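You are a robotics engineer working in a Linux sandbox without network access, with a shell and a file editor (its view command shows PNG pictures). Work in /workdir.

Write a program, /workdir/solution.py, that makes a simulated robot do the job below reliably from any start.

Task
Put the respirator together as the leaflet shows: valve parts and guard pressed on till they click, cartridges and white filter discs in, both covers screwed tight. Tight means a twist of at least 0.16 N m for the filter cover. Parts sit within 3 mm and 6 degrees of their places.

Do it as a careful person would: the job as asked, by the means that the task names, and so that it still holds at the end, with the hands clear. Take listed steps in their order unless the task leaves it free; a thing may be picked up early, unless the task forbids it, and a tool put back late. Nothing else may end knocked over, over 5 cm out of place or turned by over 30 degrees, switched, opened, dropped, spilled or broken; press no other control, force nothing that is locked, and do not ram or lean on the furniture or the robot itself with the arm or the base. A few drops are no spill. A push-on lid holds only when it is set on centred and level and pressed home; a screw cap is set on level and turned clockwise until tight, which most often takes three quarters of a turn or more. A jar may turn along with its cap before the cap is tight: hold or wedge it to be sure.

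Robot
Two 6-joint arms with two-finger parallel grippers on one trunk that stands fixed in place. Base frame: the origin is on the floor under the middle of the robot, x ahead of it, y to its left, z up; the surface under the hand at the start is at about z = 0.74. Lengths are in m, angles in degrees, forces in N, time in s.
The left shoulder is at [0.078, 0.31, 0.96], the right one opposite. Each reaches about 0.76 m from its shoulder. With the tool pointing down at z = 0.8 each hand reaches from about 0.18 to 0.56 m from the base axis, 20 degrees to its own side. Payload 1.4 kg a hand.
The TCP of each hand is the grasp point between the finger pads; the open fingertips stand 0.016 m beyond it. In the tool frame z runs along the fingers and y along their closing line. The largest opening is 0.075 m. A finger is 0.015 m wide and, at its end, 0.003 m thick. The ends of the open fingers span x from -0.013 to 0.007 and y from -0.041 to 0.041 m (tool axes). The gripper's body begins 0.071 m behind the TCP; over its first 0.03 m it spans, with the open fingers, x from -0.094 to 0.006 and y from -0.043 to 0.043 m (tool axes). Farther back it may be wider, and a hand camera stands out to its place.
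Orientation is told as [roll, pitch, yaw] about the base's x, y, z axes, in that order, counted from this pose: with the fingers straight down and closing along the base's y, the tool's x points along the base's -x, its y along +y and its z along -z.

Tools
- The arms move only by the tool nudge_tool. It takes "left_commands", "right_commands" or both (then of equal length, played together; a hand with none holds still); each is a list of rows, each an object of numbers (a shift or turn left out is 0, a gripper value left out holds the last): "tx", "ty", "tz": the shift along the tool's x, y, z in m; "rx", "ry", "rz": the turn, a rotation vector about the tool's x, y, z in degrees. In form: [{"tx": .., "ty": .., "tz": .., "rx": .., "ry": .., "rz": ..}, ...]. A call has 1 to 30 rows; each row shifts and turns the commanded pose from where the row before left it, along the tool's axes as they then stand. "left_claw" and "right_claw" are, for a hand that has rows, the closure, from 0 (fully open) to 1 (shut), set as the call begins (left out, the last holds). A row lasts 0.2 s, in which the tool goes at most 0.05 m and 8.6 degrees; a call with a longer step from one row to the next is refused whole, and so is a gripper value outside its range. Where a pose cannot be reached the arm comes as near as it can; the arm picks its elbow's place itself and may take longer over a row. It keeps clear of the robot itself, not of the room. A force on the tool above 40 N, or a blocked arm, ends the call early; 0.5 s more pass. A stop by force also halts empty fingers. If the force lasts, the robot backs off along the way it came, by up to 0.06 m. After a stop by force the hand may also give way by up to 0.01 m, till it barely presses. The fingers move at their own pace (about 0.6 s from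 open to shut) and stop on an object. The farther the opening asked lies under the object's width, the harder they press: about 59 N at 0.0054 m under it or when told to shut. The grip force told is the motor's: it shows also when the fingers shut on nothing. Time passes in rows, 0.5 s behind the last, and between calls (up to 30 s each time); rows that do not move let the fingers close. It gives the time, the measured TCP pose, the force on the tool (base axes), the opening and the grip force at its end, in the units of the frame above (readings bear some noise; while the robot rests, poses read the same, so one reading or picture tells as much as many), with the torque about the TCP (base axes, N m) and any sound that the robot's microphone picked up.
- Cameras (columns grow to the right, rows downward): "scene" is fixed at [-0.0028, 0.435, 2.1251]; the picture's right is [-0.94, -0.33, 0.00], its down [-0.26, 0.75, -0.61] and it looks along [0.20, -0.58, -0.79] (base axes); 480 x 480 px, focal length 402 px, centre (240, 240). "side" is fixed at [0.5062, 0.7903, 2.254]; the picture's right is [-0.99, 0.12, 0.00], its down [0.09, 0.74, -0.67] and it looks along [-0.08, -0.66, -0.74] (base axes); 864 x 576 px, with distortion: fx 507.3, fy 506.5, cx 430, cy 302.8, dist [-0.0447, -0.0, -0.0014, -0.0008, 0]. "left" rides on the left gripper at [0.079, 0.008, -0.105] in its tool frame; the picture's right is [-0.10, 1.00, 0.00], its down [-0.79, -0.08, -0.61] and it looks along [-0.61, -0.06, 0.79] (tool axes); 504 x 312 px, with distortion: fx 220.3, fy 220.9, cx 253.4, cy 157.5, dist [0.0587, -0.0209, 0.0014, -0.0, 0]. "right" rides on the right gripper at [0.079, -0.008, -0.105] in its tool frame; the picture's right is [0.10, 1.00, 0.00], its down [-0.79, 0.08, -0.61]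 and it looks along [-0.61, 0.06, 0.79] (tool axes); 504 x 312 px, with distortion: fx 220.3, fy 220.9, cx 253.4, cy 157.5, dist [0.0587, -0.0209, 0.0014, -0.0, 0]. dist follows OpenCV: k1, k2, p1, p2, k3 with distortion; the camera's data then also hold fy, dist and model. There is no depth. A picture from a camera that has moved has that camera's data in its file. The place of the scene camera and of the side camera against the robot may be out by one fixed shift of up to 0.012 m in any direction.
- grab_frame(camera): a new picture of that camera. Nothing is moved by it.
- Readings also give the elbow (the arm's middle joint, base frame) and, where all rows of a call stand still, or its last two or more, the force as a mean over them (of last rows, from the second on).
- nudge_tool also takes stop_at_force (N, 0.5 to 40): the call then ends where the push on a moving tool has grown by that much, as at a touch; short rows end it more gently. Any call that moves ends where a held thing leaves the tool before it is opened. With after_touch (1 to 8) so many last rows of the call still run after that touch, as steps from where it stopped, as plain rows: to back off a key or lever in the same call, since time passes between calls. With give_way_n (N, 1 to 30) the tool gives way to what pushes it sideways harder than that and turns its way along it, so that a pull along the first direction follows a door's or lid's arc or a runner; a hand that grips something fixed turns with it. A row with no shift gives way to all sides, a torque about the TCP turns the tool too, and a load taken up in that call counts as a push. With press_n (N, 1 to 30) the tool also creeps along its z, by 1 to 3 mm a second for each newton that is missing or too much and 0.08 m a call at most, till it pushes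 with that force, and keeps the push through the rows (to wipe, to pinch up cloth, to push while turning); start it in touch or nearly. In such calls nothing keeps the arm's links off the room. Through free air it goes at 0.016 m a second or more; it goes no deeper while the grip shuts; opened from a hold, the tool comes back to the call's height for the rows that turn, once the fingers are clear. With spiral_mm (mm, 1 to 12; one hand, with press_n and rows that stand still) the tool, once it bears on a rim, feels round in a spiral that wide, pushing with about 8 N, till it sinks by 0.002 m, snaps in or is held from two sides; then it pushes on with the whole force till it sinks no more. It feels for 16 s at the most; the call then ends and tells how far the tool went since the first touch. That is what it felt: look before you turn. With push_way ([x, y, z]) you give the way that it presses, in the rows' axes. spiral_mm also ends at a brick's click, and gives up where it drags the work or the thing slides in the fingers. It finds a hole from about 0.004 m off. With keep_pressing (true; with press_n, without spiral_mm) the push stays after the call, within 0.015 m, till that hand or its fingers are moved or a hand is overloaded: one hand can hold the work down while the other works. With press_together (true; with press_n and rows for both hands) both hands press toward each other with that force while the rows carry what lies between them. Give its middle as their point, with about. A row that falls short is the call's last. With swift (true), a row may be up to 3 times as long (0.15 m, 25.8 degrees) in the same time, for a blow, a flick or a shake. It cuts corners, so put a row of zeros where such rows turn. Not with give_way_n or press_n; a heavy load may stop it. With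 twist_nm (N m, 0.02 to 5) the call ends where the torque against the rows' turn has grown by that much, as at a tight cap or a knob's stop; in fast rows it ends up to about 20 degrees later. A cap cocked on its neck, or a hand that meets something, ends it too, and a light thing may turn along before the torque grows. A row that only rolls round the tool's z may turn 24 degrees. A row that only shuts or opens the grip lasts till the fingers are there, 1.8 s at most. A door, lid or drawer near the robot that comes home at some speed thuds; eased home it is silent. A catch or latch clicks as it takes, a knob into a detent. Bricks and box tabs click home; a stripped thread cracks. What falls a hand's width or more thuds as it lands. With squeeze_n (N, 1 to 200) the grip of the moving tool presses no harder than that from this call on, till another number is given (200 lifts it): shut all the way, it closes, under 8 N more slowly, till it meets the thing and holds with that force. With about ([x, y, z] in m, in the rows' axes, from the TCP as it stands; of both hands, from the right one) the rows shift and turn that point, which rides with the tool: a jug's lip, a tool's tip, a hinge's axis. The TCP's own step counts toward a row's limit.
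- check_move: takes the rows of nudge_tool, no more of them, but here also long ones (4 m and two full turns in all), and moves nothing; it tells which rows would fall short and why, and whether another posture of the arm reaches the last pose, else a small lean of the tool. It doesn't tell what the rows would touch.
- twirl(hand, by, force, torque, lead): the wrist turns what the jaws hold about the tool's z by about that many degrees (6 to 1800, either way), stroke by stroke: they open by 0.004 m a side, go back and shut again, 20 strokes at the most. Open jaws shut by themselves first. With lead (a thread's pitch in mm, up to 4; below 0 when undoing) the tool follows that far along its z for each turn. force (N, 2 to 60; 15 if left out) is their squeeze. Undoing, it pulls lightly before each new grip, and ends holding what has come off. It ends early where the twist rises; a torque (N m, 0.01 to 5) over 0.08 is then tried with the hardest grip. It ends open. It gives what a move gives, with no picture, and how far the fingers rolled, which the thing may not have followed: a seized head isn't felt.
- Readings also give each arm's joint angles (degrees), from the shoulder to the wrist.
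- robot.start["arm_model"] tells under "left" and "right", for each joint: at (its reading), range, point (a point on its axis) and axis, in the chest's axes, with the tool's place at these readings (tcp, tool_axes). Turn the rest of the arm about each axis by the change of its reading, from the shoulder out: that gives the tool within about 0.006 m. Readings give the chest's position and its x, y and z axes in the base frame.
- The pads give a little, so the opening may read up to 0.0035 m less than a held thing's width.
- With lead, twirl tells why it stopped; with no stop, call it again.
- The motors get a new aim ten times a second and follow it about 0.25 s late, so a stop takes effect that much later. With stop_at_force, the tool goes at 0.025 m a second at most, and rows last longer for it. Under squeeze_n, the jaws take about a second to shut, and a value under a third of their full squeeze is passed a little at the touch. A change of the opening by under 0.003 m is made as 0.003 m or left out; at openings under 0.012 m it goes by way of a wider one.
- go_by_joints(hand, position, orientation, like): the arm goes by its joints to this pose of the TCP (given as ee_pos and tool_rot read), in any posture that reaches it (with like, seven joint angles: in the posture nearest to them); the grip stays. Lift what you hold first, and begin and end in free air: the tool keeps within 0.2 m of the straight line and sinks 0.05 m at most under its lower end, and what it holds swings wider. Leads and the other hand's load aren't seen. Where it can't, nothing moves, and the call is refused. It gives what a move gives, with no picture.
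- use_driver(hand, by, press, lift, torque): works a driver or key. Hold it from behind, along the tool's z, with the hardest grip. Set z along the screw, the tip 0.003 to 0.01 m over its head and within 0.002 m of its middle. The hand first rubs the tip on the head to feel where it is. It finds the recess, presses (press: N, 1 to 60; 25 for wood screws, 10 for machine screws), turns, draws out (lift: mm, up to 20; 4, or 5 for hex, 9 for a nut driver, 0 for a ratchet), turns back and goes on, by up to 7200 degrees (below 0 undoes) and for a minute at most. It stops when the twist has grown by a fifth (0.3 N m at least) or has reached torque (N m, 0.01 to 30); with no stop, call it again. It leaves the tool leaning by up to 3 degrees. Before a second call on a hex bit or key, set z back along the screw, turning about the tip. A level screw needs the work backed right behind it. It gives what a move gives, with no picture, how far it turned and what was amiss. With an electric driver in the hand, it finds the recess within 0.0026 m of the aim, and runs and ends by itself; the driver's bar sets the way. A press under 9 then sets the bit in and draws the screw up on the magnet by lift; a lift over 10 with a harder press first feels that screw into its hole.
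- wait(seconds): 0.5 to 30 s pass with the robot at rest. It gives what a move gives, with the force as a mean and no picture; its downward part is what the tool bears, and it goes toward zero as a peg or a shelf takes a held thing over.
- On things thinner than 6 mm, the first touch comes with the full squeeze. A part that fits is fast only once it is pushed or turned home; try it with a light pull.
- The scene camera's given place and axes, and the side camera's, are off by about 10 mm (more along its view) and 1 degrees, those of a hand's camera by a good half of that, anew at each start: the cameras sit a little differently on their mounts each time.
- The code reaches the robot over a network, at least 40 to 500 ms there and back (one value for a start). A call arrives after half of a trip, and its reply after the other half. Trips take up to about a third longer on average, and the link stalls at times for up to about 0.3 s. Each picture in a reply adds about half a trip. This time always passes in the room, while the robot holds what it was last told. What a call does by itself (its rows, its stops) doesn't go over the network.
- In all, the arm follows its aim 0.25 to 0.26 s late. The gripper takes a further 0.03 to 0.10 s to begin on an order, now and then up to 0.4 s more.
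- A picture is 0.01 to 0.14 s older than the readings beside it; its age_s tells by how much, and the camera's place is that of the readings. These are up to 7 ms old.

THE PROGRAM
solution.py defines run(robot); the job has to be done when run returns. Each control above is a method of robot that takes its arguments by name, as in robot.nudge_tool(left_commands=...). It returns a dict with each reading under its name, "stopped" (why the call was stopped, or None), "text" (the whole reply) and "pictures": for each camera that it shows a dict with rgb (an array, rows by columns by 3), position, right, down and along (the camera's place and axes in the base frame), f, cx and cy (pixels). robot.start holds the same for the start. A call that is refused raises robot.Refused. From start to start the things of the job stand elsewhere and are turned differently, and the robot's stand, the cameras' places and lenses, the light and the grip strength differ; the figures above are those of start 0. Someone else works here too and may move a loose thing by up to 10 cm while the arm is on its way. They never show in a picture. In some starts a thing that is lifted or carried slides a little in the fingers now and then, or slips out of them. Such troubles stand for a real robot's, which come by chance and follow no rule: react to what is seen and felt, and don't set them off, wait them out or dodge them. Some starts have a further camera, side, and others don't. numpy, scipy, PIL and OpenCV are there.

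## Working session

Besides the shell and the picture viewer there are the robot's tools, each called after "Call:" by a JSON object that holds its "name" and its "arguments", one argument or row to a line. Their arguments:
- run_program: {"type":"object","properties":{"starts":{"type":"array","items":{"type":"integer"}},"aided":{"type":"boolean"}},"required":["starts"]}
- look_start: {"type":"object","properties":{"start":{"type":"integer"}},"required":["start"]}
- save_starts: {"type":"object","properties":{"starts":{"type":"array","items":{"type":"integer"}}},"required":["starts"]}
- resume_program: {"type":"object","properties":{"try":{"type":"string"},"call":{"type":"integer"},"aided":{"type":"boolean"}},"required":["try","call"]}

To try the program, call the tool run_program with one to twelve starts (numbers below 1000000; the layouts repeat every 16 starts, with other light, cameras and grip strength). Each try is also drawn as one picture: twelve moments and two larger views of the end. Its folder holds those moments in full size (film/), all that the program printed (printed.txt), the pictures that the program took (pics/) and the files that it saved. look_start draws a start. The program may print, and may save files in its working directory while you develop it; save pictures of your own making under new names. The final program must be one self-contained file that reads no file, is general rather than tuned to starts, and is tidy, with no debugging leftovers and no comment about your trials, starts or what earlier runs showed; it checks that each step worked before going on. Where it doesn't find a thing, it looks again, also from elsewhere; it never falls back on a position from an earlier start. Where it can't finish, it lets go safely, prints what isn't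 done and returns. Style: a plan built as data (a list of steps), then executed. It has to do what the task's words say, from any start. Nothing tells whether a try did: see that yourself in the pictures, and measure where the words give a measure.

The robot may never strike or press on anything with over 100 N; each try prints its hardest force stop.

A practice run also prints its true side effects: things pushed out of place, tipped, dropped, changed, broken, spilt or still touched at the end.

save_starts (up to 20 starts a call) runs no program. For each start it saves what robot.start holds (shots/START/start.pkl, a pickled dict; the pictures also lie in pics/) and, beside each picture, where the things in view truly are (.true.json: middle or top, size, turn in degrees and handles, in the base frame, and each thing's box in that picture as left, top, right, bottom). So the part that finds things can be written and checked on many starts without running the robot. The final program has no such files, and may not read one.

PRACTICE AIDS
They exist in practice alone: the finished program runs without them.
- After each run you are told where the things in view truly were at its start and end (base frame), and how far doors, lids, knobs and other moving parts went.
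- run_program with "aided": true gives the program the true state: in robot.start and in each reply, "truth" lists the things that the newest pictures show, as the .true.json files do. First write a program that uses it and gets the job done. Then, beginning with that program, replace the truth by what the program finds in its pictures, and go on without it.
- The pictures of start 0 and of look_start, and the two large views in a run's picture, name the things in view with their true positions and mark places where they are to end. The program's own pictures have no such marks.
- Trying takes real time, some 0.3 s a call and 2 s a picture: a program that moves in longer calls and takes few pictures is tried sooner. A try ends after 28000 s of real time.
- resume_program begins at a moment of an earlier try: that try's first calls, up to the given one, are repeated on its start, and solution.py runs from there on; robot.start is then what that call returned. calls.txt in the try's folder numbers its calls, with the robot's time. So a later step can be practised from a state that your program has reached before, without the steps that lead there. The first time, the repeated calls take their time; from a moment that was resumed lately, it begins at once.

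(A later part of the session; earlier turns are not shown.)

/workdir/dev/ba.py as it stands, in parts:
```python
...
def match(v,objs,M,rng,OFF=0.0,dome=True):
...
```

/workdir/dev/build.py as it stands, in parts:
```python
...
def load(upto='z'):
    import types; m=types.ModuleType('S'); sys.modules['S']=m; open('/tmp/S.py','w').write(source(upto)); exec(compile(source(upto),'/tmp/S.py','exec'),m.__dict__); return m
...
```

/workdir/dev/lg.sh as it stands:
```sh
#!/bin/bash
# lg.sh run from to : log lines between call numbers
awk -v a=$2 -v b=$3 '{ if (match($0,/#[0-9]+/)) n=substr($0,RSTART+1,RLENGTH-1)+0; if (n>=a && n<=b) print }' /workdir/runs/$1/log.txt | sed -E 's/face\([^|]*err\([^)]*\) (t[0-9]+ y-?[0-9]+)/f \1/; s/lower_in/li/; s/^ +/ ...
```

```bash
cd /workdir; bash dev/lg.sh 030_start22 683 830 150 | grep -v -E "trim|relax|close_on" | cut -c1-150 | head -75
```

```text
#685 li:1514 l f t0 y-115 s69 | cove on(-0.4 -2.2 79.8) t2.8 true(-0.5 -0.6 79.5) t2 y54 s84 F(-6 3 4) w68.7
#687 li:1521 l f t0 y-115 s65 | cove on(0.1 -1.2 76.9) t2.5 true(-0.0 0.7 76.5) t2 y54 s85 F(-2 2 2) w68.7
>> #687 catch_thread  t=972 real=1312
 #688 sweep F(4.5 -2.4 4.2) Tz 0.07 moved(-0.3 -0.9 0.1) yaw -17 w68.7 g30
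#691 leave_on:1575 l f t0 y-115 s80 | cove on(0.1 -0.8 75.7) t0.5 true(-0.0 0.7 75.5) t0 y36 s87 | whit on(0.6 -1.1 93.9) t4.8 true(0.4 -0.2 92.0) t0 
#693 leave_on:1577 l f t0 y-115 s70 | cove on(0.0 -0.7 75.9) t0.4 true(-0.0 0.7 75.5) t0 y36 s95 | whit on(0.6 -1.1 93.9) t4.8 true(0.4 -0.2 92.0) t0 
>> #693 tighten  t=980 real=1326
#695 tighten:1646 l f t0 y-115 s55!,55 F(5 -2 1) w75.0
#697 tighten:1649 r f t0 y-115 s75 F(5 1 0) w75.0
#699 tighten:1649 r f t0 y-115 s80 F(-1 1 3) w75.0
#701 tighten:1649 r f t0 y-115 s72 F(-2 -2 2) w75.0
#703 tighten:1649 r f t0 y-115 s65 F(-3 -2 2) w75.0
#705 tighten:1652 l f t0 y-115 s57 F(4 -2 0) w75.0
#707 tighten:1654 l f t0 y-115 s58 F(-0 -0 1) w75.0
 #715 sweep F(2.5 -0.7 3.6) Tz 0.07 moved(0.7 1.6 -1.0) yaw -54 w68.5 g31
#718 tighten:1667 l f t0 y-115 s63 | cove on(0.2 -0.5 75.6) t0.3 true(0.4 -0.2 74.5) t0 y342 s86 F(-2 2 -1) w75.0
 #719 sweep F(4.2 -2.9 -0.5) Tz -0.03 moved(0.3 -3.4 2.7) yaw 54 w75.0 g0
#720 tighten:1675 l f t0 y-115 s62!,64 F(4 -3 -1) w75.0
 #724 sweep F(2.3 -0.8 4.0) Tz 0.08 moved(0.9 1.3 -0.9) yaw -54 w68.5 g30
#727 tighten:1667 l f t0 y-116 s62 | cove on(0.3 -0.5 75.3) t0.3 true(0.7 0.3 74.5) t0 y291 s86 F(-1 2 -0) w75.0
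 #728 sweep F(5.3 -3.6 -0.1) Tz -0.02 moved(-0.7 -3.1 1.5) yaw 54 w75.0 g0
#729 tighten:1675 l f t0 y-116 s56!,60 F(5 -4 -0) w75.0
 #732 sweep F(-1.2 2.4 3.3) Tz 0.06 moved(0.5 0.8 -0.7) yaw -54 w68.8 g31
#735 tighten:1667 l f t0 y-116 s61 | cove on(0.3 -0.5 75.3) t0.3 true(0.3 1.2 73.5) t0 y238 s84 F(-1 2 -1) w75.0
 #736 sweep F(4.8 -3.9 0.0) Tz -0.03 moved(-1.6 -2.3 1.2) yaw 53 w75.0 g0
#737 tighten:1675 l f t0 y-116 s55!,61 F(5 -4 0) w75.0
 #741 sweep F(0.8 1.1 4.8) Tz 0.05 moved(0.9 0.7 -0.9) yaw -54 w67.9 g31
#744 tighten:1667 l f t0 y-117 s59!,59 | cove on(0.4 -0.6 74.9) t0.3 true(0.1 0.4 73.5) t0 y185 s84 F(1 0 0) w75.0
 #745 sweep F(4.6 -3.7 -0.2) Tz -0.02 moved(-0.2 -3.2 2.1) yaw 54 w75.0 g0
#746 tighten:1675 l f t0 y-117 s59!,59 F(5 -4 -0) w75.0
 #749 sweep F(1.9 -0.4 4.1) Tz 0.09 moved(2.5 1.2 -1.0) yaw -54 w68.5 g30
#752 tighten:1667 l f t0 y-119 s63 | cove on(0.4 -0.6 74.1) t0.3 true(-0.7 -0.4 73.5) t0 y135 s86 F(-3 3 -1) w75.0
 #753 sweep F(3.4 -2.1 -0.4) Tz -0.04 moved(2.8 -1.2 1.8) yaw 54 w75.0 g0
#754 tighten:1675 l f t0 y-118 s62!,56 F(3 -2 -0) w75.0
 #760 sweep F(3.8 -0.6 3.9) Tz 0.06 moved(2.4 -0.2 -0.6) yaw -54 w69.0 g31
#763 tighten:1667 l f t0 y-120 s50!,58 | cove on(0.4 -0.5 73.7) t0.3 true(-0.5 0.1 72.5) t0 y85 s83 F(-4 3 -1) w75.0
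 #764 sweep F(3.5 -1.8 -0.3) Tz -0.03 moved(1.5 -3.8 0.6) yaw 53 w75.0 g0
#765 tighten:1675 l f t0 y-120 s58!,49!,50! F(4 -2 -0) w75.0
 #768 sweep F(3.8 -0.6 4.7) Tz 0.05 moved(2.7 1.0 -0.8) yaw -54 w68.5 g31
#771 tighten:1667 l f t0 y-122 s43!,55 | cove on(0.4 -0.6 73.5) t0.4 true(-0.5 -0.2 72.5) t0 y35 s84 F(-3 3 -0) w75.0
 #772 sweep F(0.2 -0.3 -0.9) Tz -0.06 moved(0.9 -2.3 3.1) yaw 53 w75.0 g0
#773 tighten:1675 l f t0 y-121 s50!,47!,48! F(0 -0 -1) w75.0
 #779 sweep F(4.1 -0.8 4.4) Tz 0.03 moved(2.0 0.4 -0.6) yaw -54 w67.9 g31
#782 tighten:1667 l f t0 y-123 s54!,59 | cove on(0.4 -0.6 72.9) t0.4 true(-0.4 0.3 71.5) t0 y347 s83 F(-1 2 -1) w75.0
 #783 sweep F(4.2 -2.7 -0.1) Tz -0.02 moved(1.3 -2.2 1.5) yaw 54 w75.0 g0
#784 tighten:1675 l f t0 y-122 s46!,50!,47! F(4 -3 -0) w75.0
 #789 sweep F(2.2 1.1 4.8) Tz 0.07 moved(3.2 -0.7 -0.7) yaw -54 w68.7 g31
#792 tighten:1667 l f t0 y-125 s45!,53!,42! | cove on(0.4 -0.6 72.8) t0.4 true(-0.5 -0.0 71.5) t0 y300 s86 F(-1 1 -0) w75.0
 #793 sweep F(4.3 -3.0 -0.4) Tz 0.01 moved(2.8 -0.9 -0.7) yaw 54 w75.0 g0
#794 tighten:1675 l f t0 y-125 s51!,45!,53! F(4 -3 -0) w75.0
 #800 sweep F(3.4 -0.2 4.2) Tz 0.07 moved(2.9 -0.1 -0.5) yaw -54 w68.5 g32
#803 tighten:1667 l f t0 y-127 s47!,53!,48! | cove on(0.4 -0.6 72.6) t0.4 true(0.2 0.3 71.5) t0 y254 s82 F(-4 4 -1) w75.0
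 #804 sweep F(2.4 -1.6 -0.5) Tz -0.02 moved(0.2 -1.1 -0.3) yaw 54 w75.0 g0
#805 tighten:1675 l f t0 y-127 s44!,39!,36! F(2 -2 -1) w75.0
!! #805 tighten: the facepiece has moved
>> #805 recover  t=1194 real=1683
>> #810 tighten  t=1204 real=1689
#813 search l fa180/0 co99/0
#815 tighten:1646 l f t0 y-127 s35!,29!,38! F(-6 3 -2) w75.0
!! #815 tighten: the facepiece has moved
>> #815 recover  t=1214 real=1697
>> #815 tighten  t=1214 real=1697
#817 search l fa181/0 co101/0
#819 tighten:1646 l f t0 y-127 s35!,36!,39! F(-6 3 -1) w74.5
!! #819 tighten: the facepiece has moved
>> #819 recover  t=1220 real=1702
>> #819 tighten  t=1220 real=1702
#821 search l fa182/0 co103/0
#823 tighten:1646 l f t0 y-127 s30!,34!,37! F(-4 2 -0) w75.0
!! #823 tighten: the facepiece has moved
>> #823 recover  t=1226 real=1707
>> #823 tighten  t=1226 real=1707
#825 search l fa183/0 co105/0
#827 tighten:1646 l f t0 y-127 s30!,27!,38! F(-2 0 -1) w75.0
!! #827 tighten: the facepiece has moved
```

```bash
cd /workdir; grep -E "^#(765|794|803|805|815) " /tmp/rp_030_start22.txt | cut -c1-120; grep -E "^#(695|765|794|803|805|815) " runs/030_start22/log.txt | cut -c1-100;  OMP_NUM_THREADS=1 python3 dev/ov.py 030_start22 2 1.8 695 765 803 815 && echo ok
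```

```text
#765 tighten l face(373 35 787) t1 y-117 err(-2 10 0) t0 y-120 s62
#794 tighten l face(379 39 786) t1 y-122 err(-0 12 -1) t0 y-125 s54!,43!,58
#803 tighten l face(379 38 786) t1 y-124 err(-1 10 -1) t0 y-127 s48!,48!,41! | cove on(0.6 -0.5 75.3) t0.3 true(0.2 0.3 
#805 tighten l face(380 40 785) t1 y-124 err(0 12 -2) t0 y-127 s54!,37!,58
#815 tighten l face(379 39 785) t1 y-124 err(-1 11 -2) t0 y-127 s60
#695 tighten:1646 l face(368 31 787) t1 y-113 err(-1 10 0) t0 y-115 s55!,55 F(5 -2 1) w75.0
#765 tighten:1675 l face(373 35 787) t1 y-118 err(-2 10 0) t0 y-120 s58!,49!,50! F(4 -2 -0) w75.0
#794 tighten:1675 l face(377 37 787) t1 y-123 err(-2 10 0) t0 y-125 s51!,45!,53! F(4 -3 -0) w75.0
#803 tighten:1667 l face(379 37 787) t1 y-125 err(-1 9 0) t0 y-127 s47!,53!,48! | cove on(0.4 -0.6 7
#805 tighten:1675 l face(379 37 787) t1 y-125 err(-1 9 0) t0 y-127 s44!,39!,36! F(2 -2 -1) w75.0
#815 tighten:1646 l face(378 38 787) t1 y-125 err(-2 10 0) t0 y-127 s35!,29!,38! F(-6 3 -2) w75.0
ok
```

View /workdir/dev/a.png

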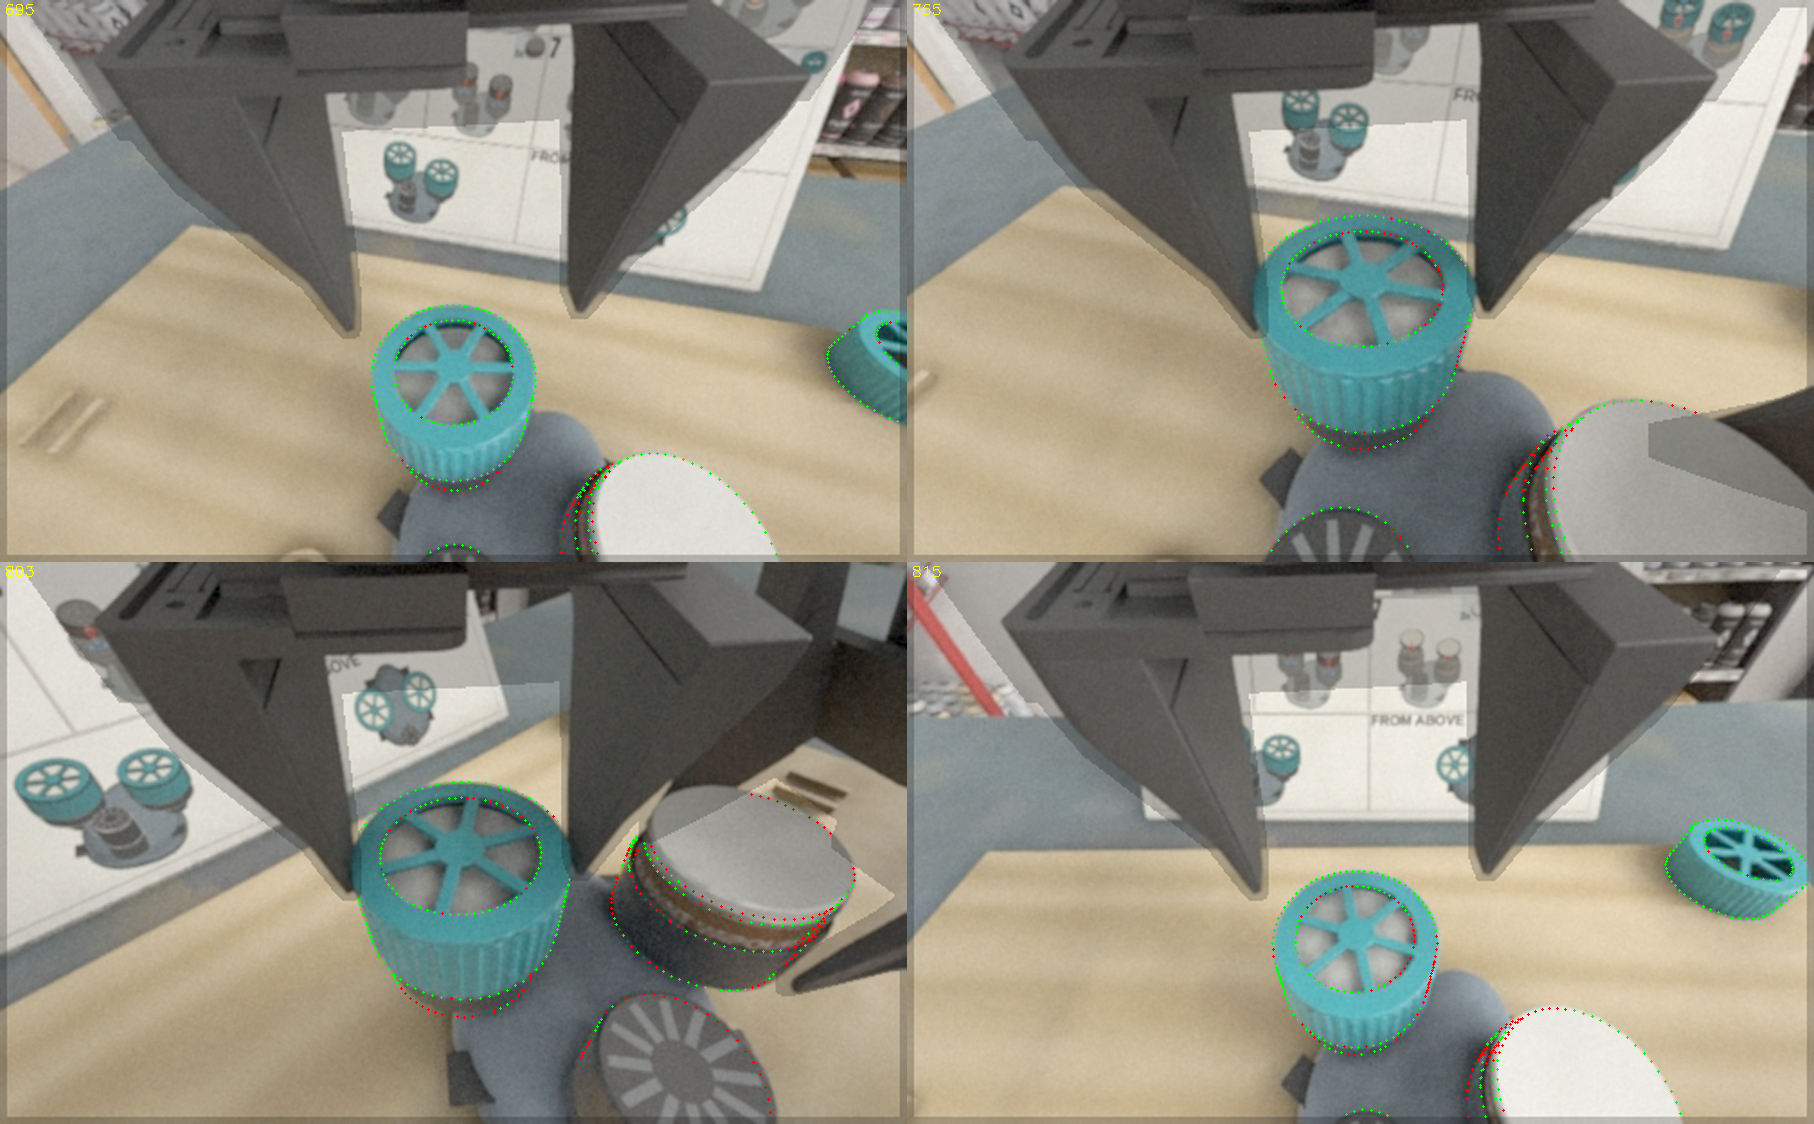

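```bash
cd /workdir; cat > dev/tg.sh <<'EOF'
#!/bin/bash
# tg.sh run from to: compact log of tightening
awk -v a=$2 -v b=$3 '{ if (match($0,/#[0-9]+/)) n=substr($0,RSTART+1,RLENGTH-1)+0; if (n>=a && n<=b) print }' /workdir/runs/$1/log.txt | grep -v -E "trim|relax|close_on|search" | grep -v -E "sweep.*g0$" | sed -E 's/tighten:[0-9]+ //; s/ F\([^)]*\) w[0-9.]+$//; s/^ +//; s/nudge_tool //; s/stopped in row//; s/; the commanded.*//; s/ \| whit.*//; s/moved\([^)]*\) //; s/cove on\([^ ]+ [^ ]+ /c(/; s/ t[0-9.]+ true\([^ ]+ [^ ]+ / true(/' | cut -c1-125
EOF
chmod +x dev/tg.sh; dev/tg.sh 030_start16 1527 1577; echo; dev/tg.sh 030_start23 1020 1075; echo; dev/tg.sh 030_start18 1570 1624
```

```text
>> #1527 tighten  t=1865 real=3164
#1536 l face(380 -70 789) t1 y-81 err(4 4 2) t0 y-82 s53!,49!,29!
#1538 r face(380 -70 789) t1 y-81 err(4 4 2) t0 y-82 s67
#1540 r face(379 -72 790) t1 y-81 err(3 2 3) t0 y-82 s35!,35!,53
#1542 r face(380 -80 790) t1 y-81 err(4 -6 3) t0 y-82 s42!,42!,46
#1544 r face(377 -67 790) t1 y-78 err(1 7 3) t0 y-82 s42!,42!,56
#1546 l face(379 -69 789) t1 y-81 err(3 5 2) t0 y-82 s48!,48!,25!
#1548 l face(379 -69 789) t1 y-81 err(3 5 2) t0 y-82 s57
#1560 {'stopped': ' 7 (left hand): the torque grew by the amount asked
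#1560 sweep F(-0.6 0.7 0.4) Tz -0.01 yaw -22 w68.5 g29
#1563 l face(380 -75 789) t1 y-83 err(14 2 2) t0 y-97 s17!,9!,22! | c(71.1) true(69.5) t0 y56 s77
!! #1563 tighten: the facepiece has moved
>> #1563 recover  t=1928 real=3212
>> #1568 tighten  t=1937 real=3218
#1576 l face(371 -73 790) t1 y-94 err(5 5 3) t0 y-95 s51!,34!,27!
!! #1576 tighten: the facepiece has moved
>> #1576 recover  t=1960 real=3230
>> #1576 tighten  t=1960 real=3230

#1022 sweep F(-5.0 4.8 2.3) Tz 0.09 yaw -54 w68.4 g30
#1025 l face(382 -59 788) t1 y77 err(-7 -3 1) t0 y79 s69 | c(72.2) true(70.5) t0 y108 s87
#1027 l face(383 -58 788) t1 y77 err(-6 -2 1) t0 y79 s68
#1030 sweep F(-4.4 4.1 1.9) Tz 0.09 yaw -54 w68.4 g29
#1033 l face(383 -56 789) t1 y75 err(-7 -1 2) t0 y76 s59 | c(70.5) true(70.5) t0 y57 s72!,72!,82
#1035 l face(383 -57 789) t1 y75 err(-8 -2 2) t0 y76 s75
#1037 sweep F(-5.4 5.6 2.2) Tz 0.08 yaw -54 w68.8 g28
#1040 l face(385 -55 789) t1 y75 err(-7 -2 2) t0 y77 s62 | c(69.8) true(69.5) t0 y3 s91
#1042 l face(385 -55 789) t1 y75 err(-7 -2 2) t0 y77 s71
#1046 sweep F(-4.0 3.3 2.5) Tz 0.12 yaw -54 w68.4 g29
#1049 l face(384 -54 789) t2 y70 err(-7 -3 2) t0 y72 s56!,44!,67 | c(69.9) true(69.5) t0 y315 s92
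#1051 l face(385 -53 789) t2 y70 err(-6 -2 2) t0 y72 s68
#1057 {'stopped': ' 9 (left hand): the torque grew by the amount asked
#1057 sweep F(3.4 -2.7 3.1) Tz -0.06 yaw -34 w67.7 g27
#1060 l face(387 -50 789) t1 y65 err(6 -5 2) t0 y53 s23!,38!,31! | c(69.8) true(69.5) t0 y300 s85
!! #1060 tighten: the facepiece has moved
>> #1060 recover  t=1252 real=1754
>> #1065 tighten  t=1261 real=1760
>> #1074 take left facepiece lean 10 turn -15 cost 0.5 t=1280 real=1774

#1570 r face(435 -28 787) t1 y85 err(-6 -7 0) t0 y86 s70 | c(72.4) true(70.5) t0 y286 s89
#1572 r face(435 -28 787) t1 y85 err(-6 -7 0) t0 y86 s80
#1577 sweep F(5.2 3.2 2.1) Tz 0.10 yaw -54 w68.7 g31
#1580 r face(435 -29 787) t1 y85 err(-6 -8 0) t0 y86 s67 | c(71.8) true(70.5) t0 y233 s92
#1582 r face(435 -28 787) t1 y86 err(-6 -7 0) t0 y86 s82
#1588 sweep F(5.2 3.8 2.1) Tz 0.05 yaw -54 w68.3 g30
#1591 r face(435 -30 787) t1 y86 err(-5 -7 0) t0 y88 s64 | c(71.6) true(69.5) t0 y179 s88
#1593 r face(434 -30 787) t1 y87 err(-6 -7 0) t0 y88 s74
#1597 sweep F(1.1 1.5 2.0) Tz 0.10 yaw -54 w67.7 g31
#1600 r face(435 -30 787) t1 y86 err(-5 -7 0) t0 y87 s71 | c(71.4) true(69.5) t0 y127 s89
#1602 r face(435 -30 787) t1 y86 err(-5 -7 0) t0 y87 s74
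#1608 {'stopped': ' 8 (right hand): the torque grew by the amount asked
#1608 sweep F(-1.5 -0.9 -0.5) Tz -0.01 yaw -30 w68.7 g30
#1611 r face(436 -29 787) t1 y81 err(-6 -6 0) t0 y82 s76 | c(71.5) true(69.5) t0 y102 s83
#1613 r face(436 -29 787) t1 y81 err(-6 -6 0) t0 y82 s80
#1617 {'stopped': ' 3 (right hand): the torque grew by the amount asked
#1617 sweep F(-0.1 0.3 -0.6) Tz -0.05 yaw -2 w68.7 g30
#1620 r face(436 -30 787) t1 y79 err(-6 -8 0) t0 y80 s82 | c(70.6) true(69.5) t0 y102 s75
>> #1624 fit set the other cover on t=1884 real=2996
```

```bash
cd /workdir; cat > dev/wh.py <<'EOF'
import pickle,sys,numpy as np,re
for d in sys.argv[1:]:
    L=pickle.load(open(f'/workdir/runs/{d}/log.pkl','rb')); hist={0:[],1:[]}; n=0
    for name,kw,r in L[1:]:
        n+='refused' not in r
        if name!='grab_frame': continue
        T=r.get('truth') or []; f=[t for t in T if 'facep' in t['name']]
        if not f or f[0]['tilt']>1: continue
        a=np.radians(f[0]['yaw']); R=np.array([[np.cos(a),np.sin(a)],[-np.sin(a),np.cos(a)]])
        for t in T:
            if 'white filter' in t['name'] and abs(t['centre'][2]-f[0]['centre'][2]-0.056)<0.0015:
                p=R@(np.array(t['centre'][:2])-f[0]['centre'][:2])*1000; k=int(p[0]<0); hist[k].append((n,*(p-[48*(1-2*k),10])))
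    for k,h in hist.items():
        h=np.array(h); out=[]
        for i in range(0,len(h),max(6,len(h)//14)): c=h[i:i+6]; out.append('%d:(%.1f %.1f)'%(c[0,0],*np.median(c[:,1:],0)))
        print(d,k,' '.join(out))
EOF
python3 dev/wh.py 029_start4 030_start21 030_start22 030_start23 030_start18 030_start16; dev/tg.sh 030_start21 815 905 | head -40
```

```text
029_start4 0 709:(0.5 0.6) 761:(0.5 0.6) 819:(0.5 0.6) 875:(-0.5 0.2) 946:(-0.9 -0.0) 1030:(-1.0 0.1) 1089:(-1.7 0.1) 1133:(-1.7 0.1) 1178:(-1.7 0.1) 1222:(-1.7 0.1) 1265:(-1.7 0.1) 1309:(-1.7 0.1) 1355:(-1.7 0.1) 1398:(-1.7 0.1) 1443:(-1.7 0.1)
029_start4 1 761:(0.4 0.5) 815:(0.4 0.9) 866:(0.4 0.9) 936:(1.8 0.6) 997:(1.6 -0.1) 1075:(1.0 -0.3) 1117:(1.0 -0.3) 1158:(1.0 -0.3) 1199:(1.0 -0.3) 1241:(1.0 -0.3) 1282:(1.0 -0.3) 1323:(1.0 -0.3) 1365:(1.0 -0.3) 1407:(1.0 -0.3) 1449:(1.0 -0.3)
030_start21 0 690:(0.1 -0.5) 714:(0.1 -0.5) 737:(0.1 -0.5) 767:(0.1 -0.5) 798:(0.1 -0.5) 825:(-0.1 0.5) 857:(-0.1 0.9) 892:(-1.4 0.2) 921:(-1.1 0.3) 964:(-1.4 0.5) 1010:(-0.5 0.8) 1039:(-0.2 0.4) 1096:(1.0 -3.9) 1157:(2.1 -3.6) 1232:(2.1 -3.6)
030_start21 1 724:(-0.6 0.7) 752:(-0.6 0.7) 773:(-0.6 0.7) 802:(-0.6 0.7) 825:(2.0 3.2) 851:(1.6 3.0) 883:(0.8 3.2) 915:(0.6 3.2) 947:(2.5 2.5) 985:(2.7 3.2) 1017:(3.2 3.3) 1050:(3.1 1.5) 1102:(2.4 2.2) 1157:(2.8 2.4) 1230:(2.8 2.4)
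030_start22 0 616:(0.2 0.3) 633:(0.2 0.3) 658:(0.2 0.3) 681:(0.2 0.3) 697:(0.2 0.3) 718:(0.4 -0.6) 744:(-1.1 -0.6) 771:(-2.6 -1.3) 803:(-3.0 0.1) 821:(-3.0 0.1) 833:(-3.0 0.1)
030_start22 1 575:(0.4 -0.2) 591:(0.4 -0.2) 607:(0.4 -0.2) 627:(0.4 -0.2) 654:(0.4 -0.2) 674:(0.4 -0.2) 693:(0.4 -0.2) 705:(0.4 -0.2) 735:(0.7 0.3) 763:(0.1 -0.7) 792:(-0.6 -0.3) 817:(-0.6 -0.3) 829:(-0.6 -0.3)
030_start23 0 675:(-0.5 0.5) 746:(0.6 -0.4) 832:(0.5 0.5) 902:(-2.5 1.4) 971:(-0.2 2.1) 1051:(3.2 3.5) 1190:(1.7 2.4) 1253:(-2.1 1.7) 1306:(-2.1 1.7) 1359:(-2.1 1.7) 1412:(-2.1 1.7) 1464:(-2.1 1.7) 1518:(-2.1 1.7) 1570:(-2.1 1.7) 1623:(-2.1 1.7)
030_start23 1 630:(-0.7 1.5) 690:(-0.7 1.5) 774:(0.4 0.5) 861:(0.4 0.5) 924:(0.4 0.5) 1009:(0.6 1.0) 1132:(1.0 0.3) 1230:(1.6 -0.4) 1284:(0.4 0.3) 1340:(0.4 0.3) 1394:(0.4 0.3) 1450:(0.4 0.3) 1506:(0.4 0.3) 1561:(0.4 0.3) 1618:(0.4 0.3)
030_start18 0 730:(-1.0 0.0) 792:(-0.2 0.8) 875:(0.0 0.0) 952:(-1.2 -0.2) 1026:(-1.1 -1.2) 1113:(-1.1 -1.2) 1185:(-1.1 -1.2) 1262:(-0.6 -1.2) 1339:(-0.1 -1.2) 1414:(-0.1 -1.2) 1494:(0.7 -1.4) 1593:(0.6 0.7) 1712:(-1.1 0.3) 1862:(-5.3 -21.8) 2013:(-2.7 -19.3)
030_start18 1 690:(-1.0 2.0) 792:(-0.2 1.2) 931:(-0.2 -0.8) 1057:(-0.1 -1.8) 1194:(-0.1 -1.8) 1331:(-1.2 -0.9) 1458:(0.0 -1.0) 1628:(0.7 -1.1) 1862:(1.5 0.1) 2108:(2.5 0.3) 2238:(2.5 0.3) 2338:(2.5 0.3) 2438:(2.5 0.3) 2539:(2.5 0.3) 2640:(2.5 0.3)
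030_start16 0 544:(0.1 0.4) 596:(0.1 0.4) 667:(0.1 0.4) 743:(-0.8 0.7) 815:(-0.8 0.7) 891:(-0.8 0.7) 955:(-0.5 1.6) 1031:(-0.8 0.7) 1114:(-1.2 0.8) 1190:(-1.8 1.0) 1256:(-2.7 1.3) 1333:(-2.0 1.5) 1398:(-2.0 1.8) 1496:(-0.9 0.8) 1579:(0.4 -0.7)
030_start16 1 587:(0.9 0.2) 647:(10.3 6.8) 714:(10.0 5.8) 784:(11.2 8.1) 859:(14.9 11.6) 924:(14.2 12.9) 993:(13.9 11.9) 1060:(12.7 11.3) 1140:(11.3 10.1) 1216:(3.3 6.1) 1278:(5.5 8.2) 1351:(2.5 2.0) 1423:(2.6 2.4) 1515:(1.2 1.6) 1587:(2.9 0.1)
#815 lower_in:1514 l face(388 37 786) t1 y-100 err(-5 -2 -1) t0 y-100 s71 | c(76.7) true(76.5) t4 y315 s87
#817 lower_in:1521 l face(388 37 786) t1 y-100 err(-5 -2 -1) t0 y-100 s71 | c(76.6) true(76.5) t4 y315 s85
>> #817 catch_thread  t=1056 real=1374
#818 sweep F(2.5 -0.8 3.6) Tz 0.07 yaw -17 w68.6 g28
#821 leave_on:1575 l face(387 37 786) t1 y-100 err(-6 -2 -1) t0 y-100 s82 | c(74.2) true(75.5) t0 y298 s86
#823 leave_on:1577 l face(387 36 786) t1 y-100 err(-6 -3 -1) t0 y-100 s71 | c(74.2) true(75.5) t0 y298 s95
>> #823 tighten  t=1064 real=1386
#825 l face(388 37 786) t1 y-101 err(-5 -2 -1) t0 y-100 s59
#827 r face(387 37 786) t1 y-101 err(-6 -2 -1) t0 y-100 s65
#829 r face(387 37 786) t1 y-101 err(-6 -2 -1) t0 y-100 s61
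#831 r face(387 37 786) t1 y-101 err(-6 -2 -1) t0 y-100 s60
#833 r face(387 37 786) t1 y-101 err(-6 -2 -1) t0 y-100 s60
#835 l face(387 36 786) t1 y-101 err(-6 -3 -1) t0 y-100 s60
#837 l face(387 36 786) t1 y-101 err(-6 -3 -1) t0 y-100 s57
#846 sweep F(1.5 0.6 6.0) Tz 0.10 yaw -54 w68.0 g30
#849 l face(387 37 786) t1 y-103 err(-6 -3 -1) t0 y-103 s63 | c(74.1) true(74.5) t0 y247 s86
#851 l face(387 38 787) t0 y-103 err(-6 -2 -0) t0 y-102 s60!,56
#854 sweep F(-2.8 2.4 3.3) Tz 0.13 yaw -54 w68.7 g30
#857 l face(388 38 787) t0 y-103 err(-5 -3 -0) t0 y-103 s61 | c(73.9) true(74.5) t0 y198 s86
#859 l face(388 38 787) t0 y-103 err(-5 -3 -0) t0 y-103 s55!,47!,57!
#862 sweep F(-4.0 3.2 4.1) Tz 0.09 yaw -54 w68.7 g27
#865 l face(388 38 787) t0 y-104 err(-5 -3 -0) t0 y-104 s61 | c(73.7) true(73.5) t0 y145 s87
#867 l face(388 39 787) t0 y-104 err(-5 -2 -0) t0 y-104 s59!,54!,63!
#870 sweep F(-0.8 1.9 4.0) Tz 0.10 yaw -54 w67.8 g30
#873 l face(388 40 787) t0 y-107 err(-6 -3 -0) t0 y-106 s55!,51 | c(74.3) true(73.5) t0 y95 s84
#875 l face(388 40 787) t0 y-107 err(-6 -3 -0) t0 y-106 s54!,46!,54!
#878 sweep F(-4.0 3.7 3.9) Tz 0.08 yaw -54 w68.5 g26
#881 l face(390 42 787) t0 y-110 err(-5 -3 -0) t0 y-109 s61 | c(73.7) true(73.5) t0 y46 s82
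#883 l face(390 42 787) t0 y-110 err(-5 -3 -0) t0 y-109 s50!,44!,52!
#887 sweep F(-3.8 3.9 3.7) Tz 0.09 yaw -54 w68.7 g29
#890 l face(391 44 786) t0 y-112 err(-5 -3 -1) t0 y-112 s57!,57 | c(73.4) true(72.5) t0 y357 s82
#892 l face(391 44 786) t0 y-111 err(-5 -3 -1) t0 y-111 s47!,43!,41!
#895 sweep F(0.6 1.5 4.2) Tz 0.07 yaw -54 w68.7 g27
#898 l face(393 44 786) t0 y-113 err(-5 -3 -1) t0 y-113 s49!,48!,54! | c(73.7) true(72.5) t0 y314 s83
#900 l face(393 44 786) t0 y-113 err(-5 -3 -1) t0 y-112 s54!,39!,49!
!! #900 tighten: the facepiece has moved
>> #900 recover  t=1205 real=1617
>> #905 tighten  t=1214 real=1624
```

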